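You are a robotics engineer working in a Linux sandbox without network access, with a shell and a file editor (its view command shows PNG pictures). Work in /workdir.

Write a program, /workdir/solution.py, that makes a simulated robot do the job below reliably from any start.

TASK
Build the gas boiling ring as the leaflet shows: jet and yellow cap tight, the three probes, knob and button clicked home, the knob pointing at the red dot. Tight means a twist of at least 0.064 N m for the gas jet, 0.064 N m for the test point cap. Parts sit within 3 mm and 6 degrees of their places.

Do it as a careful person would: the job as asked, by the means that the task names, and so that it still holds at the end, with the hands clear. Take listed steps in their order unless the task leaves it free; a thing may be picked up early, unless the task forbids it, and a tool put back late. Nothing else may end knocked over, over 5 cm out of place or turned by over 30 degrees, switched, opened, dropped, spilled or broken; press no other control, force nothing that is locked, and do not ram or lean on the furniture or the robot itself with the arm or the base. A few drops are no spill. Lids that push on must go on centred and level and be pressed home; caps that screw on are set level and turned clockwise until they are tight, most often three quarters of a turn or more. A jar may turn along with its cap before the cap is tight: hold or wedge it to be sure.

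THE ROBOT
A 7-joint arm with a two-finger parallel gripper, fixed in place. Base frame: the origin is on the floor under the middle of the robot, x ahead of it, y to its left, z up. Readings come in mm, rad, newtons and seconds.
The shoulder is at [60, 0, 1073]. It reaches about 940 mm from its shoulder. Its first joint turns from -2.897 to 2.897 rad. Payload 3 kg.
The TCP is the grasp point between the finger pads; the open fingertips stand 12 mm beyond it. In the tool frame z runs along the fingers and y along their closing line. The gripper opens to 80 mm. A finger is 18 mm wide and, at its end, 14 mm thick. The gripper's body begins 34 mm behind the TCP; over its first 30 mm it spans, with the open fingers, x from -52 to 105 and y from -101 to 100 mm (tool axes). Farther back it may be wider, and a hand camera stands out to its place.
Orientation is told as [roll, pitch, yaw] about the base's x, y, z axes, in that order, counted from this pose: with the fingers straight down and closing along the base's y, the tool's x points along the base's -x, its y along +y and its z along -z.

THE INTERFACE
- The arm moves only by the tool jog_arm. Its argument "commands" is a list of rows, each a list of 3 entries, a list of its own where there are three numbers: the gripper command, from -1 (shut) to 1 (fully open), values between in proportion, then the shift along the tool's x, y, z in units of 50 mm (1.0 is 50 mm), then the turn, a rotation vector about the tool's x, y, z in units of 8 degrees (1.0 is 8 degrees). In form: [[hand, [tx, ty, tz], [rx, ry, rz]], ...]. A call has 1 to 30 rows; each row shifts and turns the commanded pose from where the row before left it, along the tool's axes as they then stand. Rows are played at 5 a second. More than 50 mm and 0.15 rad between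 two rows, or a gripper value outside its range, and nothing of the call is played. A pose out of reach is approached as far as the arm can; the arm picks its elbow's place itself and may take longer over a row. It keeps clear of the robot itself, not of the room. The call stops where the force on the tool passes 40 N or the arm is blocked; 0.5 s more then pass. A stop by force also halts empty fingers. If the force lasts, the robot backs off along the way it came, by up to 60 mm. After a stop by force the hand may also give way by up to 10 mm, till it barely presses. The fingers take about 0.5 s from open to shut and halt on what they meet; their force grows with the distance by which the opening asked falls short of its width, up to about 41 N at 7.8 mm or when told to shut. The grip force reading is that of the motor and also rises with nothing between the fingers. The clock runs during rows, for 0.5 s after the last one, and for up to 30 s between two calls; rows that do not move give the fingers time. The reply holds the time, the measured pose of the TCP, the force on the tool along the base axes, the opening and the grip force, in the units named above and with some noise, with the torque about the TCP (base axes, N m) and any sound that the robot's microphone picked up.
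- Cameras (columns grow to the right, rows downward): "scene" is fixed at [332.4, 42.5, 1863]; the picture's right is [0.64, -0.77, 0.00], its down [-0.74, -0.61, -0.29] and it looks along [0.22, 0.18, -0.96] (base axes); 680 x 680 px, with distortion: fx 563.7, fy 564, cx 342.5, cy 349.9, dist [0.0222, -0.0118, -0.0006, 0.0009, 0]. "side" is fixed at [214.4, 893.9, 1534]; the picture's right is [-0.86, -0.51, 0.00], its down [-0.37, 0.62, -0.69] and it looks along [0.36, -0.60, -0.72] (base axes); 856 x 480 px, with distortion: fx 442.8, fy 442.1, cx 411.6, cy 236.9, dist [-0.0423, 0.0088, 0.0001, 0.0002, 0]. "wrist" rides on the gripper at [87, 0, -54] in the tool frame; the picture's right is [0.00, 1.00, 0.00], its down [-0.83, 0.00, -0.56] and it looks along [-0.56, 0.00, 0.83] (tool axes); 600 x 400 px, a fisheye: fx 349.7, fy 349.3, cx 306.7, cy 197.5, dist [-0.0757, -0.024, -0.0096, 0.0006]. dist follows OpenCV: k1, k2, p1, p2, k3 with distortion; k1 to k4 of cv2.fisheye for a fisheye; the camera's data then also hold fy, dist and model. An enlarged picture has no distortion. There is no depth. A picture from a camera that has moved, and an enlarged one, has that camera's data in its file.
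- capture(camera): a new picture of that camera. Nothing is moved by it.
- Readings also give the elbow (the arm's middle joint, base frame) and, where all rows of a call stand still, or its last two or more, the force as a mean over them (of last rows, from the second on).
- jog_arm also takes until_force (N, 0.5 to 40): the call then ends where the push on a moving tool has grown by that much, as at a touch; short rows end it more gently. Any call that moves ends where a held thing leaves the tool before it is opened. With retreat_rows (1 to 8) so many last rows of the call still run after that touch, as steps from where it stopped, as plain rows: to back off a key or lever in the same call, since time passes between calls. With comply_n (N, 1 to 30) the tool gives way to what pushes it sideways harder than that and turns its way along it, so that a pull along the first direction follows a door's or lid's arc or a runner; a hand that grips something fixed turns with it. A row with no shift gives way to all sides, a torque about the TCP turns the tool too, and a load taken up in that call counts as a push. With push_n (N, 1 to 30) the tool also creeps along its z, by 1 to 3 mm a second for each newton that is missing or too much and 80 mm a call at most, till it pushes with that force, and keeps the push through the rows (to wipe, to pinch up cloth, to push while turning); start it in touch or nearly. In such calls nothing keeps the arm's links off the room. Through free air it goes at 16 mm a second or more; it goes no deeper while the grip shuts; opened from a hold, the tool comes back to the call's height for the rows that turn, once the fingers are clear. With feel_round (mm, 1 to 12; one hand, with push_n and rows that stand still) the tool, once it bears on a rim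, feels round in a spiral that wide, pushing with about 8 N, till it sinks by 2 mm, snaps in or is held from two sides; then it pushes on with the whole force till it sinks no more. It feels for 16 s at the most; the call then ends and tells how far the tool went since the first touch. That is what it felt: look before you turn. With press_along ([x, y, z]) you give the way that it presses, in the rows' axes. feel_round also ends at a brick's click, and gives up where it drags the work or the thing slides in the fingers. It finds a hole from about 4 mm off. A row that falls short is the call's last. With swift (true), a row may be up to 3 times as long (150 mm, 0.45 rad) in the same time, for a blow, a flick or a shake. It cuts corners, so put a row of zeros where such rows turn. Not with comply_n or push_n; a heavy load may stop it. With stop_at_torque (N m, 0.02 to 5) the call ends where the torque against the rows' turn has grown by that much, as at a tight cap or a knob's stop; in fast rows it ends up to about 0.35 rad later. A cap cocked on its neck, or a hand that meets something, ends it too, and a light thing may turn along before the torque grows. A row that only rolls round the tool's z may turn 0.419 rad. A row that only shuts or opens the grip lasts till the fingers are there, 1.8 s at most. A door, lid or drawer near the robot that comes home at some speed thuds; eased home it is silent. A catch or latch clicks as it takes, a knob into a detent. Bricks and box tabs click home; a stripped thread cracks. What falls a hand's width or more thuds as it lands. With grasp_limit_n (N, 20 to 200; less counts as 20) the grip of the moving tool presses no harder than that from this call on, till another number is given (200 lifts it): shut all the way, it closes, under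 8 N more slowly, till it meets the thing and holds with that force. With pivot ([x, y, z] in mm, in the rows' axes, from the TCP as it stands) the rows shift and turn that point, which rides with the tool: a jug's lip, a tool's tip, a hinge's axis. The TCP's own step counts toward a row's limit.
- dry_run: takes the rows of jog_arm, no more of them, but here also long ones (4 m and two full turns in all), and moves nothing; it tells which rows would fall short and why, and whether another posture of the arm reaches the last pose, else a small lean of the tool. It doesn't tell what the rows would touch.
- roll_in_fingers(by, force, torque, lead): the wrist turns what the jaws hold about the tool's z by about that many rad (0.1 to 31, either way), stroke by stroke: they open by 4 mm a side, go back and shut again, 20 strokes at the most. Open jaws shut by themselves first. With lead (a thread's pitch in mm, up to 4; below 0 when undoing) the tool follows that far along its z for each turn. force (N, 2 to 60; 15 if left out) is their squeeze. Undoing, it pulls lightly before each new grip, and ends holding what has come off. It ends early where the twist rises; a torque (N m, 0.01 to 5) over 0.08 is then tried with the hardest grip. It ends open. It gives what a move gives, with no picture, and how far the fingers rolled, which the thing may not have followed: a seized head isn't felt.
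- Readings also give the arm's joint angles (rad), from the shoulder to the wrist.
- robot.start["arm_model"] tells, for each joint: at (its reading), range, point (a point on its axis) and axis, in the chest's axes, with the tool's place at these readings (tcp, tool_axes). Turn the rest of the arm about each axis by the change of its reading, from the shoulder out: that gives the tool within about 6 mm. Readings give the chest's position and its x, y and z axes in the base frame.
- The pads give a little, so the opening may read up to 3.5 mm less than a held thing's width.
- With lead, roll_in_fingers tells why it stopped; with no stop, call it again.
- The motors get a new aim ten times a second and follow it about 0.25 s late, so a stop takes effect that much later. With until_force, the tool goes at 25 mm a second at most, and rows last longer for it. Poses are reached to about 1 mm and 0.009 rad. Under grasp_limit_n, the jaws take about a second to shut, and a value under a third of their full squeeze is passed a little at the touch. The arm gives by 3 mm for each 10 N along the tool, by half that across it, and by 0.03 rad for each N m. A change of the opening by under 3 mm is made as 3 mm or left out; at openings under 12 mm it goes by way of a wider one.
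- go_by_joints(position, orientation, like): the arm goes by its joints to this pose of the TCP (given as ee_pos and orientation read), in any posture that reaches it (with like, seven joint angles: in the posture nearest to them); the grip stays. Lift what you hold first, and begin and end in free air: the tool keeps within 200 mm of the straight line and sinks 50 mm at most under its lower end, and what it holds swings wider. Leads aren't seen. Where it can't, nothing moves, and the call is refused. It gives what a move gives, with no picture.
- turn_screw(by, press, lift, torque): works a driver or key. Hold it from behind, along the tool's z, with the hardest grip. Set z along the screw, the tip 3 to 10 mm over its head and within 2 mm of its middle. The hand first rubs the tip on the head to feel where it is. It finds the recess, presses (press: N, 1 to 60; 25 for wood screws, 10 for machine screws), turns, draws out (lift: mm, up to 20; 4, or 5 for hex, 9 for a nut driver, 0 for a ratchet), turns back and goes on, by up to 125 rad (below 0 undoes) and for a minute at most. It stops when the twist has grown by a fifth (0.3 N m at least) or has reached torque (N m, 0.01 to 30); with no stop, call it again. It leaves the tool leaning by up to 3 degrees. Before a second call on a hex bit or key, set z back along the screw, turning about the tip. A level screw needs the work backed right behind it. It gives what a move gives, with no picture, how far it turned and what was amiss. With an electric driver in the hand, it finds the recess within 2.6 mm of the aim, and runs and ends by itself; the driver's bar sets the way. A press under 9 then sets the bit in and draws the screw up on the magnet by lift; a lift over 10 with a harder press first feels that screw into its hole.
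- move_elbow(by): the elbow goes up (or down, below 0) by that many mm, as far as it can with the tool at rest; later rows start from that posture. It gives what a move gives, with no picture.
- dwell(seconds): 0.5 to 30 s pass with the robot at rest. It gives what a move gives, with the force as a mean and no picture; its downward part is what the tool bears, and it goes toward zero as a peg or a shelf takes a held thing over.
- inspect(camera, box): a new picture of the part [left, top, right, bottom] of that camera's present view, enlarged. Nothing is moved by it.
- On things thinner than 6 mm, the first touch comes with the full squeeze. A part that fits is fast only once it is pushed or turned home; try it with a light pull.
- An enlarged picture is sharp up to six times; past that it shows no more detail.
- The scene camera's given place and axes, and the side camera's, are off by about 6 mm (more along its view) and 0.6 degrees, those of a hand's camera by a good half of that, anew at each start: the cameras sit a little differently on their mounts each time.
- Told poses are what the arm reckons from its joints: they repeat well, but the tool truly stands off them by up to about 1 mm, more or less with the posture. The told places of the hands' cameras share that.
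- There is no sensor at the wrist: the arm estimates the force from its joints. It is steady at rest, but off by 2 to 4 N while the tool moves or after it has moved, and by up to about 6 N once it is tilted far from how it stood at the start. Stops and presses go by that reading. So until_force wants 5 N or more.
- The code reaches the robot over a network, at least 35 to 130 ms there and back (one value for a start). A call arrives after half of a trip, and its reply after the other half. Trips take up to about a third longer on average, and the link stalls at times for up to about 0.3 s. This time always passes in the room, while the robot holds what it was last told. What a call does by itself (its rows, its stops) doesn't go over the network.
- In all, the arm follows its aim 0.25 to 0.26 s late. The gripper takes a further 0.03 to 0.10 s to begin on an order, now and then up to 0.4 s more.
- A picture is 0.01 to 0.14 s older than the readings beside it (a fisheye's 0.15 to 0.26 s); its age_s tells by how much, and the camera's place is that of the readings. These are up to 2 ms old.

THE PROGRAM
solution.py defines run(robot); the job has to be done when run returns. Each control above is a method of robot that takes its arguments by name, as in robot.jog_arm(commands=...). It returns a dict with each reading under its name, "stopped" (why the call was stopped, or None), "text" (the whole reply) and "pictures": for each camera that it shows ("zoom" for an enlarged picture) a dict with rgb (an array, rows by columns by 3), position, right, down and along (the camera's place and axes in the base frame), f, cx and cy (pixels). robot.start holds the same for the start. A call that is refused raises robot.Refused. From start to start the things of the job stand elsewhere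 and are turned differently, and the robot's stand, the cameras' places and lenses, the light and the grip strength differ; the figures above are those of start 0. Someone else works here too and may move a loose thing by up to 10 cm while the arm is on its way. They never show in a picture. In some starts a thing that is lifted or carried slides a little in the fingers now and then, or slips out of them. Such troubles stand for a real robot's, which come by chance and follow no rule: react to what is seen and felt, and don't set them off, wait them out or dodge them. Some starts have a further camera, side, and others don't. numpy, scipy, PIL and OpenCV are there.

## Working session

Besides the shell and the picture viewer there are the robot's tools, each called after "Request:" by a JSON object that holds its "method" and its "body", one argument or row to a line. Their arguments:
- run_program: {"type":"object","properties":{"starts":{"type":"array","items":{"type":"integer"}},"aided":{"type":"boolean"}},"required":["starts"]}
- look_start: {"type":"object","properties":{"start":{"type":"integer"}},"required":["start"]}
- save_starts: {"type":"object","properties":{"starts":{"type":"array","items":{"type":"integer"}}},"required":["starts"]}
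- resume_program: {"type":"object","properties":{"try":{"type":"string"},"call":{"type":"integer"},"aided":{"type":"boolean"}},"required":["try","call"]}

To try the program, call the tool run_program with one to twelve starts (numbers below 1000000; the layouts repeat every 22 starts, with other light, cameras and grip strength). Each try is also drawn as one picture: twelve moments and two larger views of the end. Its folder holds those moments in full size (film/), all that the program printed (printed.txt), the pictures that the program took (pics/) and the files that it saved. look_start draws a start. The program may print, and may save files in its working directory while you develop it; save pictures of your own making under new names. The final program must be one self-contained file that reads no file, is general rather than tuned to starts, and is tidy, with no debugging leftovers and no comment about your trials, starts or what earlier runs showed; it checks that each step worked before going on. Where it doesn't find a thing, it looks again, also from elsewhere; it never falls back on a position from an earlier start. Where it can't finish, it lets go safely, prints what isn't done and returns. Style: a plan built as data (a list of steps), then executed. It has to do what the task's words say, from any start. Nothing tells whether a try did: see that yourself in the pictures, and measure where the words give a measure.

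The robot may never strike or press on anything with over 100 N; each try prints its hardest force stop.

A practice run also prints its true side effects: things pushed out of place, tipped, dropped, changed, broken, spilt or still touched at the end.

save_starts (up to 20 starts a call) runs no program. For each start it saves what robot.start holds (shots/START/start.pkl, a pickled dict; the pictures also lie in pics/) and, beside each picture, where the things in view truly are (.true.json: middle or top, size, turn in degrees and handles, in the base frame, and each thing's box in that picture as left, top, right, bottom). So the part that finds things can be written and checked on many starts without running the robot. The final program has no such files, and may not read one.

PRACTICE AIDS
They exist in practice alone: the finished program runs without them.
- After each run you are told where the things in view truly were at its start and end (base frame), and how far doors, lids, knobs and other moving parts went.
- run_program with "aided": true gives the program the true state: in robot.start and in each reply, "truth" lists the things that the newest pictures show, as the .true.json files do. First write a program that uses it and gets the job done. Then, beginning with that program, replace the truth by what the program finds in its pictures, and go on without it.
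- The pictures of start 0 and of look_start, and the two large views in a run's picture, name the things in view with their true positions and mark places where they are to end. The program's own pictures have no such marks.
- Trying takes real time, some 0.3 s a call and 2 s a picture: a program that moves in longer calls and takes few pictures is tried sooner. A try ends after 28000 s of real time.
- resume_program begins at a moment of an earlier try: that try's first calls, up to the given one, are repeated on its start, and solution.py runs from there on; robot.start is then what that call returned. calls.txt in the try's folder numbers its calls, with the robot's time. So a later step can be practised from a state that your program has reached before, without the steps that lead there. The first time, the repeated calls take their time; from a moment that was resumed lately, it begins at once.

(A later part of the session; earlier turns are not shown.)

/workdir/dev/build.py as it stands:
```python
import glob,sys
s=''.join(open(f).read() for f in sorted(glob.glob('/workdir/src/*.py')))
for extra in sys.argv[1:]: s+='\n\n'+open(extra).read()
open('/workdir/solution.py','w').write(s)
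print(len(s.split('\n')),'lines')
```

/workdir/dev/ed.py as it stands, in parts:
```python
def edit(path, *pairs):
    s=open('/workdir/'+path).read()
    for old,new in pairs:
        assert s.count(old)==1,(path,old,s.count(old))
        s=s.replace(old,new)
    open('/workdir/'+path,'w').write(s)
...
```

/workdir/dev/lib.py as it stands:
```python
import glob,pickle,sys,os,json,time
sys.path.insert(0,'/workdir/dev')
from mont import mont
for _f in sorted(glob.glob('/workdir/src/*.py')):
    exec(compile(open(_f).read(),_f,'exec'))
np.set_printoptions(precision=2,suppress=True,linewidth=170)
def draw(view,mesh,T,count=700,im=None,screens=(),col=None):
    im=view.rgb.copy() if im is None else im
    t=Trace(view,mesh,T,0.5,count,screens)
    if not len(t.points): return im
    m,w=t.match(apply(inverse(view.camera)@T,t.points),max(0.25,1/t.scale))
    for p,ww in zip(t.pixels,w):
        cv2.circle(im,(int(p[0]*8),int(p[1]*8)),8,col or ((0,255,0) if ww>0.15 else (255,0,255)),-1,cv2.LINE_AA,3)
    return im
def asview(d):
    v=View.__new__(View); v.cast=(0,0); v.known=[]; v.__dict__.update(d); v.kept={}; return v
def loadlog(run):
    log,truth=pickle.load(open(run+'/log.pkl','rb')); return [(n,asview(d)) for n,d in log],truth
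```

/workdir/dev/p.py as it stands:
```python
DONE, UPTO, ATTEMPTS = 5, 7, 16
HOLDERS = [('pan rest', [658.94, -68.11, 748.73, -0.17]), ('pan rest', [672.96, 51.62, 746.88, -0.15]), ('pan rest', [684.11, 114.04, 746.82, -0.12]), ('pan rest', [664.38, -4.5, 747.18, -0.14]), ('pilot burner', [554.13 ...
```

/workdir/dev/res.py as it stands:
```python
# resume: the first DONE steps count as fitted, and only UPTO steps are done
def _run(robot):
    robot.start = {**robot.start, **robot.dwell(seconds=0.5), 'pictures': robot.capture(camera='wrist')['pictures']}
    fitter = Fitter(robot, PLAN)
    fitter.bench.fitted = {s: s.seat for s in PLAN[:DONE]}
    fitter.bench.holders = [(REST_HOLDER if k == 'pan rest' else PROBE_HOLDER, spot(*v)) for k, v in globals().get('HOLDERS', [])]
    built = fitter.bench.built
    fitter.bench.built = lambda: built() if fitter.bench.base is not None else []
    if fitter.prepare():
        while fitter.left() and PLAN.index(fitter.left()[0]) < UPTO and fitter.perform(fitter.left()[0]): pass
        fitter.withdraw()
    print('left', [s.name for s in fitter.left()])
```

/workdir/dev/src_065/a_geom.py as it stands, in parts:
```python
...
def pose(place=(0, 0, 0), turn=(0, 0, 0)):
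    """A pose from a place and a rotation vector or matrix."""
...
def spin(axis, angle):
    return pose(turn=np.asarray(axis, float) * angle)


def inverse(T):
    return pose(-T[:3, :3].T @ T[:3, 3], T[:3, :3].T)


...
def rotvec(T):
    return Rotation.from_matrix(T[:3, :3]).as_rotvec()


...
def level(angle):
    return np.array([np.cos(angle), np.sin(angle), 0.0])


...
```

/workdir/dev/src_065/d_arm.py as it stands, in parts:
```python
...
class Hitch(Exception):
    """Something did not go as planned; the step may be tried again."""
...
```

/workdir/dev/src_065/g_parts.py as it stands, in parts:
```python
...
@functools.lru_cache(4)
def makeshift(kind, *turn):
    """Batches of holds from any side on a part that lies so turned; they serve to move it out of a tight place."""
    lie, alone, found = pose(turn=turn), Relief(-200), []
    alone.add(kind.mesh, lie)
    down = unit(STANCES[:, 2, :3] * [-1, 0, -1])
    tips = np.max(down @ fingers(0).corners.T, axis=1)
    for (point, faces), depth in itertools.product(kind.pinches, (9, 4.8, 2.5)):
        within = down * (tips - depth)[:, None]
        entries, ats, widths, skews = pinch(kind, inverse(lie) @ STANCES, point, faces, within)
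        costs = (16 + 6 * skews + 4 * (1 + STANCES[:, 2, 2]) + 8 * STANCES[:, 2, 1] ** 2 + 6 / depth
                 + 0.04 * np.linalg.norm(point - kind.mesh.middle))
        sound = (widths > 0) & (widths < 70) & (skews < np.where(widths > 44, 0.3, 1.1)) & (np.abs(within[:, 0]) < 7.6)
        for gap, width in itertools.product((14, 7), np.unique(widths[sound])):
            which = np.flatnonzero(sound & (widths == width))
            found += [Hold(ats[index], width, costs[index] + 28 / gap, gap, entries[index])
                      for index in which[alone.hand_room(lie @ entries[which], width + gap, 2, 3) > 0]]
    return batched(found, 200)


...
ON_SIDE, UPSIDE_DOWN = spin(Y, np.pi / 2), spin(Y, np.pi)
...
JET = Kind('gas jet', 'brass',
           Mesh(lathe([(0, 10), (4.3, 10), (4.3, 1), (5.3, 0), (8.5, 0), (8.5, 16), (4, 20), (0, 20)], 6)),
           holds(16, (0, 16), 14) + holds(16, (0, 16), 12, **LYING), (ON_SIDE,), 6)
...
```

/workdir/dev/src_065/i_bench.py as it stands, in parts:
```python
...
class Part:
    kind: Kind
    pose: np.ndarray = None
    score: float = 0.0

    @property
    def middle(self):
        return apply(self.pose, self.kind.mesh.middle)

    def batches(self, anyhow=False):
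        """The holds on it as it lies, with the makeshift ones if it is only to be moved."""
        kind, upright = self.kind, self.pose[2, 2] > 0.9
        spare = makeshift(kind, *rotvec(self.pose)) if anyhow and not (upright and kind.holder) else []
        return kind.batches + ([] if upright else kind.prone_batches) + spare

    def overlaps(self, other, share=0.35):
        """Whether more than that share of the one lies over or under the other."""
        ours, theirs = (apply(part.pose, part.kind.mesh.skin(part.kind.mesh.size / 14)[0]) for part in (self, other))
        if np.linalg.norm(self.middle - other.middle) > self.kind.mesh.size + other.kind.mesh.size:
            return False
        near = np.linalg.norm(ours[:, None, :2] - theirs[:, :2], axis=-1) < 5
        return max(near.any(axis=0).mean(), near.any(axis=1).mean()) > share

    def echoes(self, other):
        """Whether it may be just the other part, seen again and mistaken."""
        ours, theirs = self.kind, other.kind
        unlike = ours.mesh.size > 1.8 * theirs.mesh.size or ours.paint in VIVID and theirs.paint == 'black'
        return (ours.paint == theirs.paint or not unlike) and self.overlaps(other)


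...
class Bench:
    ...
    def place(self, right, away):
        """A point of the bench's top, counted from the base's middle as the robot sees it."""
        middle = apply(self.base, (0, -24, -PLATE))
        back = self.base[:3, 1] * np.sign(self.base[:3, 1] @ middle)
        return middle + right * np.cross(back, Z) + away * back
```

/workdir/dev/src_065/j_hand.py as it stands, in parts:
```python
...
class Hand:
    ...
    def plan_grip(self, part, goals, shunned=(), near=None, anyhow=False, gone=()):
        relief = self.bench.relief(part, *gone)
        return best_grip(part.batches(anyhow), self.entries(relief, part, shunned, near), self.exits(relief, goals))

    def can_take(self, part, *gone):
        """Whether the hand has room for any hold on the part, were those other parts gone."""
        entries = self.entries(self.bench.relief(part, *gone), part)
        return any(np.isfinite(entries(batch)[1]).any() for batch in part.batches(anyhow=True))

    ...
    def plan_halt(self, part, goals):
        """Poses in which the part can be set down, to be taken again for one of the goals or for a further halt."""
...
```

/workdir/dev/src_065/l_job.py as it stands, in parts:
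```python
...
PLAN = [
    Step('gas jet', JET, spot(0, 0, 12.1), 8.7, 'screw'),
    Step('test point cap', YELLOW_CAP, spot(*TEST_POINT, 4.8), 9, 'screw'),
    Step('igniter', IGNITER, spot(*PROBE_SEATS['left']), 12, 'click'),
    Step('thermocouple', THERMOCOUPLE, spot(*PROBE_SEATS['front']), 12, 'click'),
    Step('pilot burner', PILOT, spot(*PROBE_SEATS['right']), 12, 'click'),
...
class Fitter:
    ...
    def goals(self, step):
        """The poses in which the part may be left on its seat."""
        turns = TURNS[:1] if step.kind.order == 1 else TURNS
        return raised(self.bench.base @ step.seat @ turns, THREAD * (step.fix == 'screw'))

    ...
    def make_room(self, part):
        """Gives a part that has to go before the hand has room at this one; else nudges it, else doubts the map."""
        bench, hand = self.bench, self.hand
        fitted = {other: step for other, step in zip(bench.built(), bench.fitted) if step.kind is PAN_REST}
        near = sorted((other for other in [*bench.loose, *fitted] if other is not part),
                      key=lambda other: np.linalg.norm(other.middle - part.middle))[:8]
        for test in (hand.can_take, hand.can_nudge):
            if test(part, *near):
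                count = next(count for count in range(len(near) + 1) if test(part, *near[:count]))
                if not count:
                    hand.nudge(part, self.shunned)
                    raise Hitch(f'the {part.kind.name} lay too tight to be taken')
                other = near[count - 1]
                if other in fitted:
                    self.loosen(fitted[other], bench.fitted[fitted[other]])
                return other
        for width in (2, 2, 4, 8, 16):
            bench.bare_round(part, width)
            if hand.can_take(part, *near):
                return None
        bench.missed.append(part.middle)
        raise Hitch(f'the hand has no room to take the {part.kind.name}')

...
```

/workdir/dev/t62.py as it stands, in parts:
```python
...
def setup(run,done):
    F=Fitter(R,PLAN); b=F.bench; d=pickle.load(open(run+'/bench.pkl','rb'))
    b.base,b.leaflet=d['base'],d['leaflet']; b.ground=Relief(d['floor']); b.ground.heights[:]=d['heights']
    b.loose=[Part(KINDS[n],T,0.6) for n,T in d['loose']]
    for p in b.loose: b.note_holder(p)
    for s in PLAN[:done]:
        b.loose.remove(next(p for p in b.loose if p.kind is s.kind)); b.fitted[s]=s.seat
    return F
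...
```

```bash
cd /workdir; cat dev/ed.py; cat dev/drops.py; cat > dev/e84.py <<'E'
from ed import edit
edit('src/g_parts.py',
('''def makeshift(kind, *turn):
    """Batches of holds from any side on a part that lies so turned; they serve to move it out of a tight place."""
''','''def makeshift(kind, depths, *turn):
    """Batches of holds from any side on a part that lies so turned; they serve to move it out of a tight place.

    The fingertips reach past the part's middle by one of the depths."""
'''),
("itertools.product(kind.pinches, (9, 4.8, 2.5))","itertools.product(kind.pinches, depths)"),
("+ 6 / depth\n","+ 12 / (depth + 3)\n"))
edit('src/i_bench.py',
("""    score: float = 0.0

""","""    score: float = 0.0
    wedged: bool = False

"""),
("""        spare = makeshift(kind, *rotvec(self.pose)) if anyhow and not (upright and kind.holder) else []
""","""        depths = (0.5, -1.5) if self.wedged else (9, 4.8, 2.5)
        spare = makeshift(kind, depths, *rotvec(self.pose)) if anyhow and not (upright and kind.holder) else []
"""))
edit('src/l_job.py',
("""        bench.missed.append(part.middle)
        raise Hitch(f'the hand has no room to take""","""        part.wedged = not part.wedged
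        if part.wedged and hand.can_take(part, *near):
            return None
        bench.missed.append(part.middle)
        raise Hitch(f'the hand has no room to take"""))
E
PYTHONPATH=dev python dev/e84.py; ls runs/065_start124; grep -i "jet\|ring" runs/065_start124/*.txt | grep -v printed | head
```

```text
def edit(path, *pairs):
    s=open('/workdir/'+path).read()
    for old,new in pairs:
        assert s.count(old)==1,(path,old,s.count(old))
        s=s.replace(old,new)
    open('/workdir/'+path,'w').write(s)
def between(path, start, end, new):
    s=open('/workdir/'+path).read()
    a=s.index(start); b=s.index(end,a+1) if end else len(s)
    open('/workdir/'+path,'w').write(s[:a]+new+s[b:])
# offline: plausible fallen poses on the height map, and whether the planner has a way to take them
from t21 import *
from multiprocessing import Pool
def settle(kind,R,place,rng):
    P=kind.mesh.cloud(3.0); P=P[rng.permutation(len(P))[:500]]; P=np.vstack([P,kind.mesh.corners[::max(1,len(kind.mesh.corners)//100)]])
    c=kind.mesh.core(400).mean(axis=0) if kind is PAN_REST else kind.mesh.middle; P=P-c
    Q=Rotation.from_rotvec(level(rng.uniform(0,7))*rng.uniform(0.2,1.9 if kind.mesh.size<45 or kind.holder or kind is BODY else 0.7))*Rotation.from_rotvec(Z*rng.uniform(0,7))
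    xy=np.array(place[:2]); 
    def h(M,xy):
        W=np.einsum('nij,pj->npi',M,P); W[...,:2]+=xy[:,None]
        return -R.room(W,0)
    z=h(Q.as_matrix()[None],xy[None])[0]
    for it in range(260):
        s=10**rng.uniform(-1.2,0,(32,1)); d=rng.normal(0,2.5,(32,2))*s; Qs=Rotation.from_rotvec(rng.normal(0,0.1,(32,3))*s)*Q
        zs=h(Qs.as_matrix(),xy+d); e=zs+0.15*np.linalg.norm(d,axis=1)+1e3*(zs<z-6); i=np.argmin(e)
        if e[i]<z: z,xy,Q=zs[i],xy+d[i],Qs[i]
    return pose((*xy,z),Q.as_matrix())@pose(-c)
def scene(run,index):
    F=load(run); b=F.bench; F.scout.plate=b.base[2,3]; first=None
    for s in PLAN[:index+1]:
        p=min((p for p in b.loose if p.kind is s.kind),key=lambda p:apart(p.pose,b.base)); b.loose.remove(p)
        if s is not PLAN[index]: b.fitted[s]=s.seat
    return F,p
RUNS=sorted(r for r in glob.glob('runs/04[0134]_start*'))
def case(seed):
    rng=np.random.default_rng(seed); index=rng.choice([0,1,2,4,5,6,6,7,8,9,10,11,12,9,10,11,12,13,14,15])
    F,p=scene(RUNS[rng.integers(len(RUNS))],index); b=F.bench; s=PLAN[index]
    a,z=p.middle,F.seated(s).middle
    for _ in range(20):
        place=a+(z-a)*rng.uniform(0,1)+rng.normal(0,20,3)
        if (place-b.place(0,0))@(b.place(0,1)-b.place(0,0))>-150: break
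    part=Part(s.kind,settle(s.kind,b.relief(),place,rng),0.5); b.loose.append(part)
    return F,s,part
def judge(seed):
    F,s,part=case(seed); h=F.hand; t0=time.time(); b=F.bench
    if h.can_take(part): r='take'
    else:
        near=sorted([o for o in b.loose+[x for x in b.built() if x.kind is PAN_REST] if o is not part],key=lambda o:np.linalg.norm(o.middle-part.middle))[:8]
        r='others' if h.can_take(part,*near) else 'nudge' if h.can_nudge(part,*near) else 'STUCK'
    return seed,s.kind.name,r,apply(inverse(b.base),part.middle),np.degrees(angle_between(part.pose[:3,2],Z)),time.time()-t0
if __name__=='__main__':
    cv2.setNumThreads(1)
    seeds=range(int(sys.argv[1]),int(sys.argv[2])) if len(sys.argv)==3 else map(int,sys.argv[1].split(','))
    with Pool(2) as pool: out=pool.map(judge,list(seeds),1)
    import collections
    for k in sorted({o[1] for o in out}): print(k,dict(collections.Counter(o[2] for o in out if o[1]==k)),f'{max(o[5] for o in out if o[1]==k):.0f}s')
    for o in out:
        if o[2]=='STUCK': print(o[0],o[1],o[3].round(),f'{o[4]:.0f}')
calls.txt
film
film.png
pics
printed.txt
solution.py
```

```bash
cd /workdir; cat > dev/t84.py <<'E'
from t62 import *
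F=setup('runs/063_start115',0); b,h=F.bench,F.hand; s=PLAN[0]
p=next(p for p in b.loose if p.kind is JET)
def T(name,f):
    t=time.time()
    try: r=f()
    except Hitch as e: r=str(e)
    print('  ',name,f'{time.time()-t:.1f}s',r if not isinstance(r,np.ndarray) else (r[0][:3,3],r[0][:3,2]),flush=True); return r
B=inverse(b.base)
def desc(g): return (round(g.cost,1),None if g.hold is None else (g.hold.width,g.hold.gap,(B@g.tool)[:3,3].round(1),(B@g.tool)[:3,2].round(2),(B@g.tool)[:3,1].round(2)))
h.nudge=lambda *a: print('   nudge')
for r,az,tw in ((43,-2.36,1.57),(45,-2.36,1.57),(43,-2.2,1.3),(38,-2.36,1.57),(30,-2.36,1.57),(43,-0.78,1.8),(36,-2.36,0.8),(36,-2.36,0),(45,1.57,1.57),(25,1.57,1.57)):
    mid=np.r_[r*level(az)[:2],7.36]
    p.pose=b.base@pose(mid)@spin(Z,az+tw)@ON_SIDE@spin(Z,np.pi/6)@pose(-JET.mesh.middle); p.wedged=False; b.missed=[]
    print(r,az,tw,(B@p.pose@np.c_[JET.mesh.corners,np.ones(len(JET.mesh.corners))].T)[2].min())
    if not T('can_take',lambda:h.can_take(p)):
        T('room',lambda:F.make_room(p))
    if T('can_take',lambda:h.can_take(p)):
        H=T('halt',lambda:h.plan_halt(p,F.goals(s)))
        if not isinstance(H,str): T('grip anyhow',lambda:desc(h.plan_grip(p,H,anyhow=True)))
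E
python dev/build.py; PYTHONPATH=dev:$PYTHONPATH timeout 550 python dev/t84.py
```

```text
2465 lines
43 -2.36 1.57 -0.0012159321678266721
   can_take 1.9s False
   room 6.6s None
   can_take 0.2s True
   halt 1.0s (array([563.84, 382.82, 810.5 ]), array([0., 0., 1.]))
   grip anyhow 2.5s (np.float64(31.5), (np.float32(20.0), 14, array([-28.7, -35.4,  21.7]), array([-0.14,  0.4 , -0.91]), array([-0.95, -0.32,  0.  ])))
45 -2.36 1.57 -0.0012159321678266721
   can_take 0.6s False
   room 5.9s None
   can_take 0.2s True
   halt 1.2s (array([563.84, 382.82, 810.5 ]), array([0., 0., 1.]))
   grip anyhow 2.7s (np.float64(31.2), (np.float32(16.0), 7, array([-28.2, -36.2,  21.7]), array([-0.23,  0.35, -0.91]), array([-0.83, -0.55,  0.  ])))
43 -2.2 1.3 -0.0012159321677129853
   can_take 1.8s False
   room 6.3s None
   can_take 0.2s True
   halt 14.4s (array([552.6 , 213.17, 819.  ]), array([-0., -1.,  0.]))
   grip anyhow 1.1s (np.float64(31.5), (np.float32(24.0), 14, array([-21.9, -33.6,  21.7]), array([-0.42, -0.03, -0.91]), array([ 0.06, -1.  ,  0.  ])))
38 -2.36 1.57 -0.0012159321678266721
   can_take 0.4s False
   room 5.6s None
   can_take 0.3s True
   halt 12.8s (array([552.6 , 213.17, 819.  ]), array([-0., -1.,  0.]))
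   grip anyhow 0.8s (np.float64(32.4), (np.float32(24.0), 14, array([-23.1, -25.8,  21.7]), array([-0.42, -0.03, -0.91]), array([ 0.06, -1.  ,  0.  ])))
30 -2.36 1.57 -0.0012159321678266721
   can_take 0.4s False
   room 5.2s None
   can_take 0.3s True
   halt 13.9s (array([552.6 , 213.17, 819.  ]), array([-0., -1.,  0.]))
   grip anyhow 0.9s (np.float64(32.6), (np.float32(24.0), 14, array([-24. , -19.8,  21.7]), array([ 0.42,  0.03, -0.91]), array([ 0.06, -1.  ,  0.  ])))
43 -0.78 1.8 -0.0012159321677120971
   can_take 1.9s False
   room 7.1s None
   can_take 0.1s True
   halt 1.1s (array([563.84, 382.82, 810.5 ]), array([0., 0., 1.]))
   grip anyhow 2.7s (np.float64(32.8), (np.float32(20.0), 14, array([ 35.1, -29.1,  21.7]), array([-0.4 , -0.14, -0.91]), array([ 0.32, -0.95,  0.  ])))
36 -2.36 0.8 -0.001215932167825784
   can_take 1.6s False
   room 5.1s None
   can_take 0.1s True
   halt 14.0s (array([552.6 , 213.17, 819.  ]), array([-0., -1.,  0.]))
   grip anyhow 0.8s (np.float64(28.7), (np.float32(24.0), 14, array([-25.7, -25.3,  21.7]), array([ 0.42,  0.03, -0.91]), array([ 0.06, -1.  ,  0.  ])))
36 -2.36 0 -0.0012159321678266721
   can_take 1.7s False
   room 5.6s None
   can_take 0.3s True
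   halt 13.6s (array([552.6 , 213.17, 819.  ]), array([-0., -1.,  0.]))
   grip anyhow 0.8s (np.float64(32.7), (np.float32(24.0), 14, array([-24.5, -29.2,  21.7]), array([-0.03,  0.42, -0.91]), array([ 1.  ,  0.06, -0.  ])))
45 1.57 1.57 -0.0012159321677129853
   can_take 1.9s False
   nudge
   room 5.3s the gas jet lay too tight to be taken
   can_take 0.7s False
25 1.57 1.57 -0.0012159321677129853
   can_take 0.1s True
   can_take 0.1s True
   halt 15.7s (array([552.6 , 213.17, 819.  ]), array([-0., -1.,  0.]))
   grip anyhow 1.1s (np.float64(22.5), (np.float32(24.0), 14, array([ 0.2, 25. , 15.4]), array([-0.03,  0.42, -0.91]), array([ 1.  ,  0.06, -0.  ])))
```

```bash
cd /workdir; echo "DONE, UPTO, ATTEMPTS = 0, 1, 10" > dev/p.py; python dev/build.py dev/trace.py dev/res.py dev/p.py
```

```text
2594 lines
```

Request:
{"method": "resume_program", "body": {
  "try": "065_start124",
  "call": 46
}}

```text
start 124: the program ran to its end; ended at 1467 s after 367 calls; force stops 1, the hardest at 40 N; side effects: none; picture: runs/066_start124/film.png
truly, at the start (base frame, mm): gas boiling ring middle [610.0, 244.0, 788.0], turned -86.0 degrees; spill ring middle [664.0, 553.0, 757.0], turned -123.0 degrees; burner body middle [452.0, 662.0, 770.0], turned 93.0 degrees; flame ring middle [433.0, 566.0, 756.0], turned 153.0 degrees; burner cap middle [459.0, 456.0, 756.0], turned 82.0 degrees; pan rest middle [688.0, 40.0, 787.0], turned -4.0 degrees; pan rest middle [684.0, -20.0, 787.0], turned -4.0 degrees; pan rest middle [680.0, -80.0, 787.0], turned -4.0 degrees; pan rest middle [676.0, -140.0, 787.0], turned -4.0 degrees; knob bezel middle [423.0, -20.0, 749.0], turned 82.0 degrees; gas jet middle [634.0, -248.0, 747.0], turned 27.0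 degrees; igniter middle [586.0, -14.0, 774.0], turned -94.0 degrees; thermocouple middle [582.0, -69.0, 776.0], turned -94.0 degrees; pilot burner middle [589.0, 41.0, 773.0], turned -94.0 degrees; gas knob middle [502.0, -10.0, 762.0], turned -103.0 degrees; spark button middle [526.0, -91.0, 756.0], turned -94.0 degrees
truly, at the end (base frame, mm): gas boiling ring middle [610.0, 244.0, 788.0], turned -86.0 degrees; spill ring middle [664.0, 553.0, 757.0], turned -123.0 degrees; burner body middle [452.0, 662.0, 770.0], turned 93.0 degrees; flame ring middle [433.0, 566.0, 756.0], turned 153.0 degrees; burner cap middle [459.0, 456.0, 756.0], turned 82.0 degrees; pan rest middle [688.0, 40.0, 787.0], turned -4.0 degrees; pan rest middle [684.0, -20.0, 787.0], turned -4.0 degrees; pan rest middle [680.0, -80.0, 787.0], turned -4.0 degrees; pan rest middle [676.0, -140.0, 787.0], turned -4.0 degrees; knob bezel middle [423.0, -20.0, 749.0], turned 82.0 degrees; gas jet middle [596.0, 257.0, 817.0], turned -71.0 degrees; igniter middle [586.0, -14.0, 774.0], turned -94.0 degrees; thermocouple middle [582.0, -69.0, 776.0], turned -94.0 degrees; pilot burner middle [589.0, 41.0, 773.0], turned -94.0 degrees; gas knob middle [502.0, -10.0, 762.0], turned -103.0 degrees; spark button middle [526.0, -91.0, 756.0], turned -94.0 degrees
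gas jet: no hold takes the gas jet to its seat
gas jet: no hold takes the gas jet to its seat
gas jet: no hold takes the gas jet to its seat
gas jet: no hold takes the gas jet to its seat
gas jet: no hold takes the gas jet to its seat
gas jet: the fingers shut on 0.0 mm, not on the gas jet
gas jet: the gas jet lay too tight to be taken
gas jet: the fingers shut on 0.0 mm, not on the gas jet
gas jet: the fingers shut on 0.0 mm, not on the gas jet
gas jet: the fingers shut on 0.0 mm, not on the gas jet
left ['gas jet', 'test point cap', 'igniter', 'thermocouple', 'pilot burner', 'spill ring', 'burner body', 'flame ring', 'burner cap', 'pan rest 1', 'pan rest 2', 'pan rest 3', 'pan rest 4', 'knob bezel', 'gas knob', 'spark button']
```

```bash
cd /workdir; ls runs/066_start124; cat dev/trace.py; cut -c1-220 runs/066_start124/trace* | sed -n 1,200p
```

```text
bench.pkl
calls.txt
film
film.png
pics
printed.txt
solution.py
trace.txt
views.pkl
# development wrapper: logs to trace.txt, saves views
import pickle, time, traceback, os, resource
np.set_printoptions(precision=1, suppress=True, linewidth=200)
_log = open('trace.txt', 'w'); _t0 = time.time(); _S = dict(n=0, truth={}, views=[], fitter=None)
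def LOG(*a):
    print(f"[{_S['n']}]", *a, file=_log, flush=True)
def _wrap(cls, name, after):
    inner = getattr(cls, name)
    def outer(self, *a, **k):
        r = inner(self, *a, **k); after(self, r, *a, **k); return r
    setattr(cls, name, outer)
def _call(self, r, control, **k):
    _S['n'] += 1
    m = resource.getrusage(0).ru_maxrss // 1024
    if m > _S.get('mem', 0) + 15: _S['mem'] = m; LOG('MEMORY', m)
    for t in r.get('truth', []):
        old = [v for key, v in _S['truth'].items() if key[0] == t['name']]
        if old:
            o = min(old, key=lambda v: np.linalg.norm(np.subtract(v['centre'], t['centre'])))
            d = np.subtract(t['centre'], o['centre']); f = _S['fitter']
            if np.linalg.norm(d) > 1.5 and not (t['name'] == 'pan rest' and 50 < np.linalg.norm(d)) and not (f and f.hand.held and f.hand.held.kind.name == t['name']):
                LOG('   MOVED', t['name'], d, 'tilt', o['tilt'], t['tilt'])
        _S['truth'] = {key: v for key, v in _S['truth'].items() if key[0] != t['name'] or t['name'] == 'pan rest'}
        _S['truth'][(t['name'], round(t['centre'][0] / 25), round(t['centre'][1] / 25))] = t
    odd = [l.replace('the force on the tool changed by as much as was asked', 'touch').split('; the commanded')[0] for l in r['text'].split('\n') if l.startswith(('heard', 'stopped', 'rolled', 'note')) or 'short' in l]
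    if control not in ('jog_arm', 'inspect') or odd or 'push_n' in k:
        LOG('   ', control, {a: b for a, b in k.items() if a in ('push_n', 'until_force', 'feel_round')}, r.get('ee_pos'), 'F', r.get('force'), 'w', r.get('grip_width'), odd)
_wrap(Arm, 'call', _call)
def _err(kind, T):
    ts = [t for t in _S['truth'].values() if t['name'] == kind.name]
    m = apply(T, kind.mesh.middle); tilt = np.degrees(angle_between(T[:3, 2], Z))
    if not ts: return f'at {m} tilt {tilt:.0f}'
    t = min(ts, key=lambda t: np.linalg.norm(m - t['centre']))
    return f"at {m} tilt {tilt:.0f} err {m - t['centre']} truetilt {t['tilt']}"
def _keep(tag, view, solids):
    d = {k: v for k, v in view.__dict__.items() if k not in ('kept', 'rgb', 'known')}
    _S['views'].append((view.number, tag, d, solids))
def _zoom(self, view, *a, **k): view.number = _S['n']; _S['view'] = view
_wrap(Eyes, 'zoom', _zoom)
_find_base = find_base
def find_base(view, guess):
    T, s = _find_base(view, guess); LOG('find_base', T[:3, 3], f'{s:.2f}'); _keep('base', view, [('base', T)]); return T, s
_calibrate = calibrate
def calibrate(base, views):
    T, M, s = _calibrate(base, views); LOG('calibrate', T[:3, 3], M[:3, 3], rotvec(M) * 1000, f'{s:.2f}')
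    for v in views: _keep('cal', v, [('base', T)])
    return T, M, s
_find_parts = find_parts
def find_parts(views, *a):
    t = time.time(); P = _find_parts(views, *a)
    LOG(f'find_parts {time.time() - t:.0f}s wanted {len(a[2])} found {len(P)}')
    for p in P: LOG('     ', p.kind.name, f'{p.score:.2f}', _err(p.kind, p.pose))
    for v in views: _keep('tile', v, [(p.kind.name, p.pose) for p in P])
    return P
def _refine(self, r, part, views, radius):
    LOG('  refine', part.kind.name, r, f'{part.score:.2f}', _err(part.kind, part.pose)); _keep('refine', views[-1], [(part.kind.name, part.pose)])
_wrap(Scout, 'refine', _refine)
def _plan(self, r, part, *a, **k):
    if len(a) < 3: return
    if r.tool is None: return LOG('  plan none')
    at = inverse(part.pose) @ r.tool
    LOG('  plan', f'cost {r.cost:.1f} at {at[:3, 3]} hold lean {np.degrees(angle_between(-at[:3, 2], Z)):.0f} tool x {r.tool[:3, 0]} z {r.tool[:3, 2]}')
_wrap(Hand, 'plan_halt', lambda self, r, *a: LOG('  HALT', r[0][:3, 3], r[0][:3, 2]))
_wrap(Hand, 'plan_grip', _plan)
_wrap(Hand, 'lower', lambda self, r, *a, **k: LOG(f'  lower {r:.1f}', (self.arm.tool - a[0])[:2, 3], 'F', self.arm.reading['force']))
_wrap(Hand, 'grasp', lambda self, r, part, w: LOG(f'  grasp {self.arm.opening:.1f}/{w.width} gap {w.gap} skew {0 if w.entry is None else np.linalg.norm(rotvec(inverse(w.at) @ w.entry)):.1f}', self.held.pose[:3, 3]))
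_fit = fit
def fit(mesh, T, views, *a, **k):
    r = _fit(mesh, T, views, *a, **k)
    if mesh is BASE: _S['base'] = (views[-1], r[1][0], (r[0] - T)[:3, 3])
    return r
_likeness = likeness
def likeness(*a):
    r = _likeness(*a); _S.setdefault('like', []).append(r.mean()); return r
_gauge = Scout.gauge
def gauge(self, *a, **k):
    before = self.hand.held.pose.copy(); _S['like'] = []
    try: return _gauge(self, *a, **k)
    finally:
        after = self.hand.held.pose
        LOG('  gauge', (after - before)[:3, 3], np.degrees(rotvec(after @ inverse(before))), f"{_S['like'][0]:.2f} {max(_S['like']):.2f} n{len(_S['like'])}", _err(self.hand.held.kind, self.hand.carried))
        _keep('gauge', _S['view'], [(self.hand.held.kind.name, self.hand.carried), ('base', self.bench.base)])
Scout.gauge = gauge
_wrap(Scout, 'follow_base', lambda self, r, view: LOG(f"     base {_S['base'][1]:.2f}", _S['base'][2]))
def _seat(self, r, step, views):
    m = inverse(step.seat) @ r[0]
    LOG('  seat', step.name, m[:3, 3], np.degrees(rotvec(m)), f"{r[1]:.2f}"); _keep('seat', views[-1], [(step.kind.name, self.bench.base @ r[0]), ('base', self.bench.base)])
_wrap(Scout, 'seat_of', _seat)
_wrap(Fitter, 'offer', lambda self, r, step, **k: LOG('  offered', (inverse(self.seated(step).pose) @ self.hand.carried)[:3, 3]))
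_wrap(Fitter, 'review', lambda self, r: LOG('  REVIEWED', [s.name for s in self.left()][:3]))
_wrap(Hand, 'nudge', lambda self, r, part, s: LOG('  NUDGED', part.middle))
_wrap(Fitter, 'make_room', lambda self, r, part: LOG('  NEIGHBOUR of', part.kind.name, 'is', r and r.kind.name, r and r.middle))
_wrap(Fitter, 'best_stand', lambda self, r, *a: r and LOG('  STAND', r.seat[:3, 3], r.seat[:2, 0]))
_wrap(Fitter, 'recover', lambda self, r: LOG('  RECOVERED', bool(self.hand.held)))
def _performed(self, r, step):
    LOG('STEP', step.name, r, f"clock {self.arm.reading['clock']:.0f} real {time.time() - _t0:.0f}")
_wrap(Fitter, 'perform', _performed)
_wrap(Fitter, '__init__', lambda self, r, *a: _S.update(fitter=self))
TROUBLES = Hitch
_init = Hitch.__init__
Hitch.__init__ = lambda self, *a: (LOG('HITCH', *a), _init(self, *a))[1]
_run = run
def run(robot):
    try: _run(robot)
    except Exception: LOG(traceback.format_exc()); print(traceback.format_exc()[-600:])
    pickle.dump(_S['views'], open('views.pkl', 'wb'))
def _prepared(self, r):
    b = self.bench
    pickle.dump(dict(base=b.base, leaflet=b.leaflet, floor=b.ground.floor, heights=b.ground.heights.astype(np.float16), loose=[(p.kind.name, p.pose) for p in b.loose]), open('bench.pkl', 'wb'))
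_wrap(Fitter, 'prepare', _prepared)
[1] MEMORY 141
[3] find_base [513.7 -51.1 802. ] 0.08
[4] MEMORY 218
[5] find_base [623.7 243.1 810.3] 0.44
[6] MEMORY 237
[7] find_base [623.4 242.1 810.4] 0.44
[15] calibrate [625.6 243.9 811.4] [-1.2  1.1  2.8] [-3.4  2.5 -1.1] 0.42
[28] find_parts 55s wanted 16 found 15
[28]       burner cap 0.61 at [460.6 454.1 756.7] tilt 2
[28]       pan rest 0.59 at [686.6  39.  788.8] tilt 3
[28]       pan rest 0.56 at [680.7 -82.6 788.5] tilt 3
[28]       pilot burner 0.54 at [588.   38.  773.5] tilt 1
[28]       pan rest 0.54 at [ 677.3 -142.8  788.6] tilt 3
[28]       pan rest 0.54 at [683.1 -22.5 788.1] tilt 2
[28]       burner body 0.53 at [452.1 660.4 770.7] tilt 2
[28]       knob bezel 0.53 at [422.9 -23.1 752.4] tilt 13
[28]       spill ring 0.51 at [665.4 552.2 757.1] tilt 1
[28]       spark button 0.51 at [525.6 -92.6 756.8] tilt 4
[28]       flame ring 0.50 at [433.9 564.1 755.8] tilt 18
[28]       gas knob 0.46 at [500.6 -13.1 762.5] tilt 2
[28]       test point cap 0.46 at [ 468.6 -239.5  748.1] tilt 0
[28]       igniter 0.43 at [584.7 -16.4 775.1] tilt 2
[28]       thermocouple 0.37 at [581.6 -71.8 776.6] tilt 0
[29] MEMORY 333
[31]   refine thermocouple True 0.46 at [583.2 -70.3 776.4] tilt 1
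[32] MEMORY 354
[42] find_parts 27s wanted 1 found 3
[42]       gas jet 0.36 at [624.8 201.8 821. ] tilt 80
[42]       gas jet 0.35 at [618.6 289.3 819.7] tilt 98
[42]       gas jet 0.29 at [578.9 242.2 823.3] tilt 21
[44]   refine gas jet False 0.29 at [578.9 242.2 823.3] tilt 21
[56] find_parts 32s wanted 1 found 3
[56]       gas jet 0.38 at [596.2 276.8 819.7] tilt 91
[56]       gas jet 0.35 at [619.3 283.5 819.3] tilt 90
[56]       gas jet 0.35 at [580.2 236.9 823.1] tilt 17
[59]   refine gas jet True 0.66 at [595.8 275.7 819.7] tilt 90
[61]   refine gas jet False 0.35 at [580.2 236.9 823.1] tilt 17
[63]   refine gas jet True 0.60 at [596.6 275.9 819.4] tilt 90
[63]   plan none
[63]   NEIGHBOUR of gas jet is None None
[65]   refine gas jet True 0.61 at [596.1 276.  819.4] tilt 90
[65]   plan none
[65]   HALT [609.1 152.2 811.5] [0. 0. 1.]
[65]   plan cost 33.9 at [-14.4  -2.   14.9] hold lean 68 tool x [ 0.9 -0.  -0.4] z [-0.4  0.  -0.9]
[68]   refine gas jet True 0.52 at [595.1 276.1 817.8] tilt 91
[68]   plan none
[70]   refine gas jet True 0.61 at [596.3 276.  819.4] tilt 90
[70]   plan none
[70]   HALT [609.1 152.2 811.5] [0. 0. 1.]
[70]   plan cost 34.0 at [-14.4  -2.   14.9] hold lean 68 tool x [ 0.9 -0.  -0.4] z [-0.4  0.  -0.9]
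[73]   refine gas jet True 0.52 at [597.6 276.2 819.4] tilt 90
[73]   plan none
[75]   refine gas jet True 0.60 at [596.3 276.1 819.4] tilt 90
[75]   plan none
[75]   HALT [609.1 152.2 811.5] [0. 0. 1.]
[75]   plan cost 33.8 at [-14.4  -2.   14.9] hold lean 68 tool x [ 0.9 -0.  -0.4] z [-0.4 -0.  -0.9]
[78]   refine gas jet True 0.54 at [597.6 276.2 819.4] tilt 90
[78]   plan none
[79] MEMORY 376
[80]   refine gas jet True 0.61 at [595.9 275.9 819.4] tilt 90
[80]   plan none
[80]   HALT [609.1 152.2 811.5] [0. 0. 1.]
[80]   plan cost 33.6 at [-14.4  -2.   14.9] hold lean 68 tool x [ 0.9 -0.  -0.4] z [-0.4 -0.  -0.9]
[83]   refine gas jet True 0.50 at [594.8 276.1 817.7] tilt 91
[83]   plan none
[85]   refine gas jet True 0.59 at [596.1 276.2 819.5] tilt 89
[85]   plan none
[85]   HALT [609.1 152.2 811.5] [0. 0. 1.]
[85]   plan cost 33.8 at [-14.4  -2.   15. ] hold lean 68 tool x [ 0.9 -0.  -0.4] z [-0.4  0.  -0.9]
[88]   refine gas jet True 0.44 at [594.7 275.8 817.4] tilt 91
[88]   plan none
[90]   refine gas jet True 0.63 at [596.2 276.1 819.4] tilt 90
[90]   plan none
[90]   HALT [609.1 152.2 811.5] [0. 0. 1.]
[90]   plan cost 33.9 at [-14.4  -2.   14.9] hold lean 68 tool x [ 0.9 -0.  -0.4] z [-0.4 -0.  -0.9]
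[93]   refine gas jet True 0.54 at [597.6 276.  819.4] tilt 90
[93]   plan none
[95]   refine gas jet True 0.60 at [596.3 276.2 819.4] tilt 90
[95]   plan none
[95]   HALT [609.1 152.2 811.5] [0. 0. 1.]
[95]   plan cost 34.0 at [-14.4  -2.   14.9] hold lean 68 tool x [ 0.9 -0.  -0.4] z [-0.4  0.  -0.9]
[98]   refine gas jet True 0.57 at [597.1 276.1 819.4] tilt 90
[98]   plan none
[98] HITCH no hold takes the gas jet to its seat
[100]   RECOVERED False
[100]   REVIEWED ['gas jet', 'test point cap', 'igniter']
[102]   refine gas jet True 0.61 at [596.  276.1 819.4] tilt 90
[102]   plan none
[102]   HALT [609.1 152.2 811.5] [0. 0. 1.]
[102]   plan cost 33.9 at [-14.4  -2.   14.9] hold lean 68 tool x [ 0.9 -0.  -0.4] z [-0.4 -0.  -0.9]
[105]   refine gas jet True 0.52 at [595.1 276.1 817.9] tilt 91
[105]   plan none
[107]   refine gas jet True 0.60 at [596.2 275.9 819.4] tilt 90
[107]   plan none
[107]   HALT [609.1 152.2 811.5] [0. 0. 1.]
[107]   plan cost 34.0 at [-14.4  -2.   14.9] hold lean 68 tool x [ 0.9 -0.  -0.4] z [-0.4  0.  -0.9]
[110]   refine gas jet True 0.56 at [597.4 276.2 819.4] tilt 90
[110]   plan none
[112]   refine gas jet True 0.60 at [596.3 276.  819.4] tilt 90
[112]   plan none
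[112]   HALT [609.1 152.2 811.5] [0. 0. 1.]
[112]   plan cost 33.9 at [-14.4  -2.   14.9] hold lean 68 tool x [ 0.9  0.  -0.4] z [-0.4  0.  -0.9]
[115]   refine gas jet True 0.56 at [597.4 276.  819.4] tilt 90
[115]   plan none
[117]   refine gas jet True 0.60 at [596.5 276.  819.4] tilt 90
[117]   plan none
[117]   HALT [609.1 152.2 811.5] [0. 0. 1.]
[117]   plan cost 33.9 at [-14.4  -2.   14.9] hold lean 68 tool x [ 0.9 -0.  -0.4] z [-0.4  0.  -0.9]
[120]   refine gas jet True 0.56 at [597.6 276.1 819.4] tilt 90
[120]   plan none
[122]   refine gas jet True 0.60 at [596.5 276.  819.4] tilt 90
[122]   plan none
[122]   HALT [609.1 152.2 811.5] [0. 0. 1.]
[122]   plan cost 33.9 at [-14.4  -2.   14.9] hold lean 68 tool x [ 0.9 -0.  -0.4] z [-0.4 -0.  -0.9]
[125]   refine gas jet True 0.57 at [597.3 276.1 819.4] tilt 90
[125]   plan none
[127]   refine gas jet True 0.60 at [595.9 276.  819.4] tilt 90
[127]   plan none
[127]   HALT [609.1 152.2 811.5] [0. 0. 1.]
[127]   plan cost 33.7 at [-14.4  -2.   14.9] hold lean 68 tool x [ 0.9 -0.  -0.4] z [-0.4 -0.  -0.9]
[130]   refine gas jet True 0.54 at [595.1 275.9 818.1] tilt 90
[130]   plan none
[132]   refine gas jet True 0.60 at [596.5 276.1 819.5] tilt 90
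[132]   plan none
[132]   HALT [609.1 152.2 811.5] [0. 0. 1.]
[132]   plan cost 33.8 at [-14.4  -2.   14.9] hold lean 68 tool x [ 0.9 -0.  -0.4] z [-0.4 -0.  -0.9]
[135]   refine gas jet True 0.57 at [597.4 276.1 819.4] tilt 90
[135]   plan none
[136] MEMORY 396
[137]   refine gas jet True 0.60 at [596.2 276.2 819.5] tilt 90
[137]   plan none
[137]   HALT [609.1 152.2 811.5] [0. 0. 1.]
[137]   plan cost 33.9 at [-14.4  -2.   14.9] hold lean 68 tool x [ 0.9 -0.  -0.4] z [-0.4 -0.  -0.9]
[140]   refine gas jet True 0.53 at [597.7 276.2 819.4] tilt 90
[140]   plan none
[140] HITCH no hold takes the gas jet to its seat
[142]   RECOVERED False
[142]   REVIEWED ['gas jet', 'test point cap', 'igniter']
[144]   refine gas jet True 0.59 at [596.3 276.1 819.4] tilt 90
[144]   plan none
[144]   HALT [609.1 152.2 811.5] [0. 0. 1.]
[144]   plan cost 33.9 at [-14.4  -2.   14.9] hold lean 68 tool x [ 0.9 -0.  -0.4] z [-0.4  0.  -0.9]
[147]   refine gas jet True 0.58 at [597.  276.2 819.4] tilt 90
[147]   plan none
[149]   refine gas jet True 0.61 at [595.9 275.9 819.4] tilt 90
[149]   plan none
[149]   HALT [609.1 152.2 811.5] [0. 0. 1.]
[149]   plan cost 33.6 at [-14.4  -2.   14.9] hold lean 68 tool x [ 0.9 -0.  -0.4] z [-0.4  0.  -0.9]
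[152]   refine gas jet True 0.48 at [594.8 275.9 817.7] tilt 91
[152]   plan none
[154]   refine gas jet True 0.60 at [596.4 276.  819.4] tilt 90
[154]   plan none
[154]   HALT [609.1 152.2 811.5] [0. 0. 1.]
[154]   plan cost 34.0 at [-14.4  -2.1  14.9] hold lean 69 tool x [ 0.9 -0.  -0.4] z [-0.4  0.  -0.9]
[157]   refine gas jet True 0.54 at [597.7 276.1 819.4] tilt 90
[157]   plan none
[159]   refine gas jet True 0.60 at [596.2 275.9 819.4] tilt 90
[159]   plan none
[159]   HALT [609.1 152.2 811.5] [0. 0. 1.]
[159]   plan cost 33.9 at [-14.4  -2.   14.9] hold lean 68 tool x [ 0.9 -0.  -0.4] z [-0.4  0.  -0.9]
[162]   refine gas jet True 0.56 at [597.1 276.2 819.4] tilt 90
[162]   plan none
[164]   refine gas jet True 0.60 at [596.2 275.9 819.4] tilt 90
[164]   plan none
[164]   HALT [609.1 152.2 811.5] [0. 0. 1.]
[164]   plan cost 34.0 at [-14.4  -2.   14.9] hold lean 68 tool x [ 0.9 -0.  -0.4] z [-0.4 -0.  -0.9]
[167]   refine gas jet True 0.55 at [597.3 276.2 819.4] tilt 90
[167]   plan none
[169]   refine gas jet True 0.60 at [596.3 275.9 819.4] tilt 90
[169]   plan none
[169]   HALT [609.1 152.2 811.5] [0. 0. 1.]
[169]   plan cost 33.9 at [-14.4  -2.   14.9] hold lean 68 tool x [ 0.9 -0.  -0.4] z [-0.4 -0.  -0.9]
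[172]   refine gas jet True 0.54 at [597.6 276.  819.4] tilt 90
[172]   plan none
[174]   refine gas jet True 0.60 at [596.3 276.  819.4] tilt 90
[174]   plan none
[174]   HALT [609.1 152.2 811.5] [0. 0. 1.]
[174]   plan cost 34.0 at [-14.4  -2.   14.9] hold lean 68 tool x [ 0.9 -0.  -0.4] z [-0.4  0.  -0.9]
[177]   refine gas jet True 0.55 at [597.5 276.1 819.4] tilt 90
[177]   plan none
[179]   refine gas jet True 0.60 at [596.6 276.  819.4] tilt 90
[179]   plan none
[179]   HALT [609.1 152.2 811.5] [0. 0. 1.]
[179]   plan cost 33.9 at [-14.4  -2.   14.9] hold lean 68 tool x [ 0.9 -0.  -0.4] z [-0.4  0.  -0.9]
[182]   refine gas jet True 0.57 at [597.1 276.1 819.4] tilt 90
[182]   plan none
[182] HITCH no hold takes the gas jet to its seat
[184]   RECOVERED False
[184]   REVIEWED ['gas jet', 'test point cap', 'igniter']
[186]   refine gas jet True 0.61 at [596.  276.1 819.4] tilt 90
[186]   plan none
[186]   HALT [609.1 152.2 811.5] [0. 0. 1.]
[186]   plan cost 34.0 at [-14.4  -2.   14.9] hold lean 68 tool x [ 0.9 -0.  -0.4] z [-0.4  0.  -0.9]
[189]   refine gas jet True 0.53 at [595.1 276.1 817.9] tilt 91
[189]   plan none
[191]   refine gas jet True 0.62 at [596.6 276.  819.4] tilt 90
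[191]   plan none
[191]   HALT [609.1 152.2 811.5] [0. 0. 1.]
[191]   plan cost 34.0 at [-14.4  -2.   14.9] hold lean 69 tool x [ 0.9 -0.  -0.4] z [-0.4  0.  -0.9]
[194]   refine gas jet True 0.59 at [597.4 276.1 819.4] tilt 90
```

```bash
cd /workdir; grep -n "" runs/066_start124/trace.txt | cut -c1-200 | awk -F: '$1>330' | grep -v "plan none" | cut -d: -f2- | head -150
```

```text
[314] HITCH the gas jet lay too tight to be taken
[316]   RECOVERED False
[316]   REVIEWED ['gas jet', 'test point cap', 'igniter']
[318]   refine gas jet True 0.60 at [614.2 269.5 819.4] tilt 90
[318]   HALT [594.2 321.6 819.8] [0. 1. 0.]
[318]   plan cost 26.6 at [-12.5  -2.1   8.3] hold lean 103 tool x [-0.2  0.8  0.6] z [-0.1  0.6 -0.8]
[321]   refine gas jet True 0.75 at [614.1 269.2 819.4] tilt 90
[321]   plan cost 26.5 at [-12.5  -2.3   8.4] hold lean 102 tool x [-0.2  0.8  0.6] z [-0.1  0.6 -0.8]
[326]   lower 0.1 [-0.  -0.5] F [-0.2, 1.1, 2.6]
[327]     jog_arm {} [616.0, 263.2, 836.7] F [1.0, 0.9, 0.6] w 0.0 ['stopped in row 1: the force on the tool passed its limit at 40 N (the readings are from after the stop)']
[327] HITCH the fingers shut on 0.0 mm, not on the gas jet
[329]   RECOVERED False
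[329]   REVIEWED ['gas jet', 'test point cap', 'igniter']
[331]   refine gas jet True 0.60 at [612.  272.2 818.5] tilt 91
[331]   HALT [594.2 321.6 819.8] [0. 1. 0.]
[331]   plan cost 30.2 at [-14.2  -1.1   8. ] hold lean 97 tool x [-0.  -1.  -0.3] z [ 0.   0.3 -1. ]
[334]   refine gas jet True 0.50 at [612.  272.2 818.4] tilt 90
[334]   plan cost 34.2 at [-14.4  -1.2   8.4] hold lean 79 tool x [ 0.  -0.9  0.4] z [-0.  -0.4 -0.9]
[337]   refine gas jet True 0.66 at [612.  272.5 818.5] tilt 90
[337]   plan cost 33.0 at [-14.4  -1.4   9.5] hold lean 85 tool x [ 0.2 -0.9  0.4] z [ 0.1 -0.4 -0.9]
[338] MEMORY 412
[340]   refine gas jet True 0.66 at [611.8 272.7 818.5] tilt 90
[340]   plan cost 33.3 at [-14.4   3.8  11.7] hold lean 73 tool x [-0.2 -0.9  0.4] z [-0.1 -0.4 -0.9]
[341] MEMORY 452
[343]   refine gas jet True 0.64 at [611.7 272.6 818.4] tilt 90
[344] MEMORY 485
[348]   lower -0.1 [ 0.4 -0.2] F [-1.2, 0.2, 1.5]
[349] HITCH the fingers shut on 0.0 mm, not on the gas jet
[351]   RECOVERED False
[351]   REVIEWED ['gas jet', 'test point cap', 'igniter']
[353]   refine gas jet True 0.54 at [604.1 257.  819.4] tilt 90
[353]   HALT [594.2 321.6 819.8] [0. 1. 0.]
[353]   plan cost 27.9 at [-12.4  -0.3   8.7] hold lean 76 tool x [-0.9  0.   0.4] z [-0.4  0.  -0.9]
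[356]   refine gas jet True 0.65 at [604.2 257.  819.3] tilt 90
[356]   plan cost 27.9 at [-12.4  -0.2   8.7] hold lean 75 tool x [-0.9  0.   0.4] z [-0.4 -0.  -0.9]
[361]   lower 0.6 [-0.3  0.2] F [0.4, 1.1, 1.7]
[362] HITCH the fingers shut on 0.0 mm, not on the gas jet
[362] STEP gas jet False clock 1462 real 2323
[364]   RECOVERED False
```

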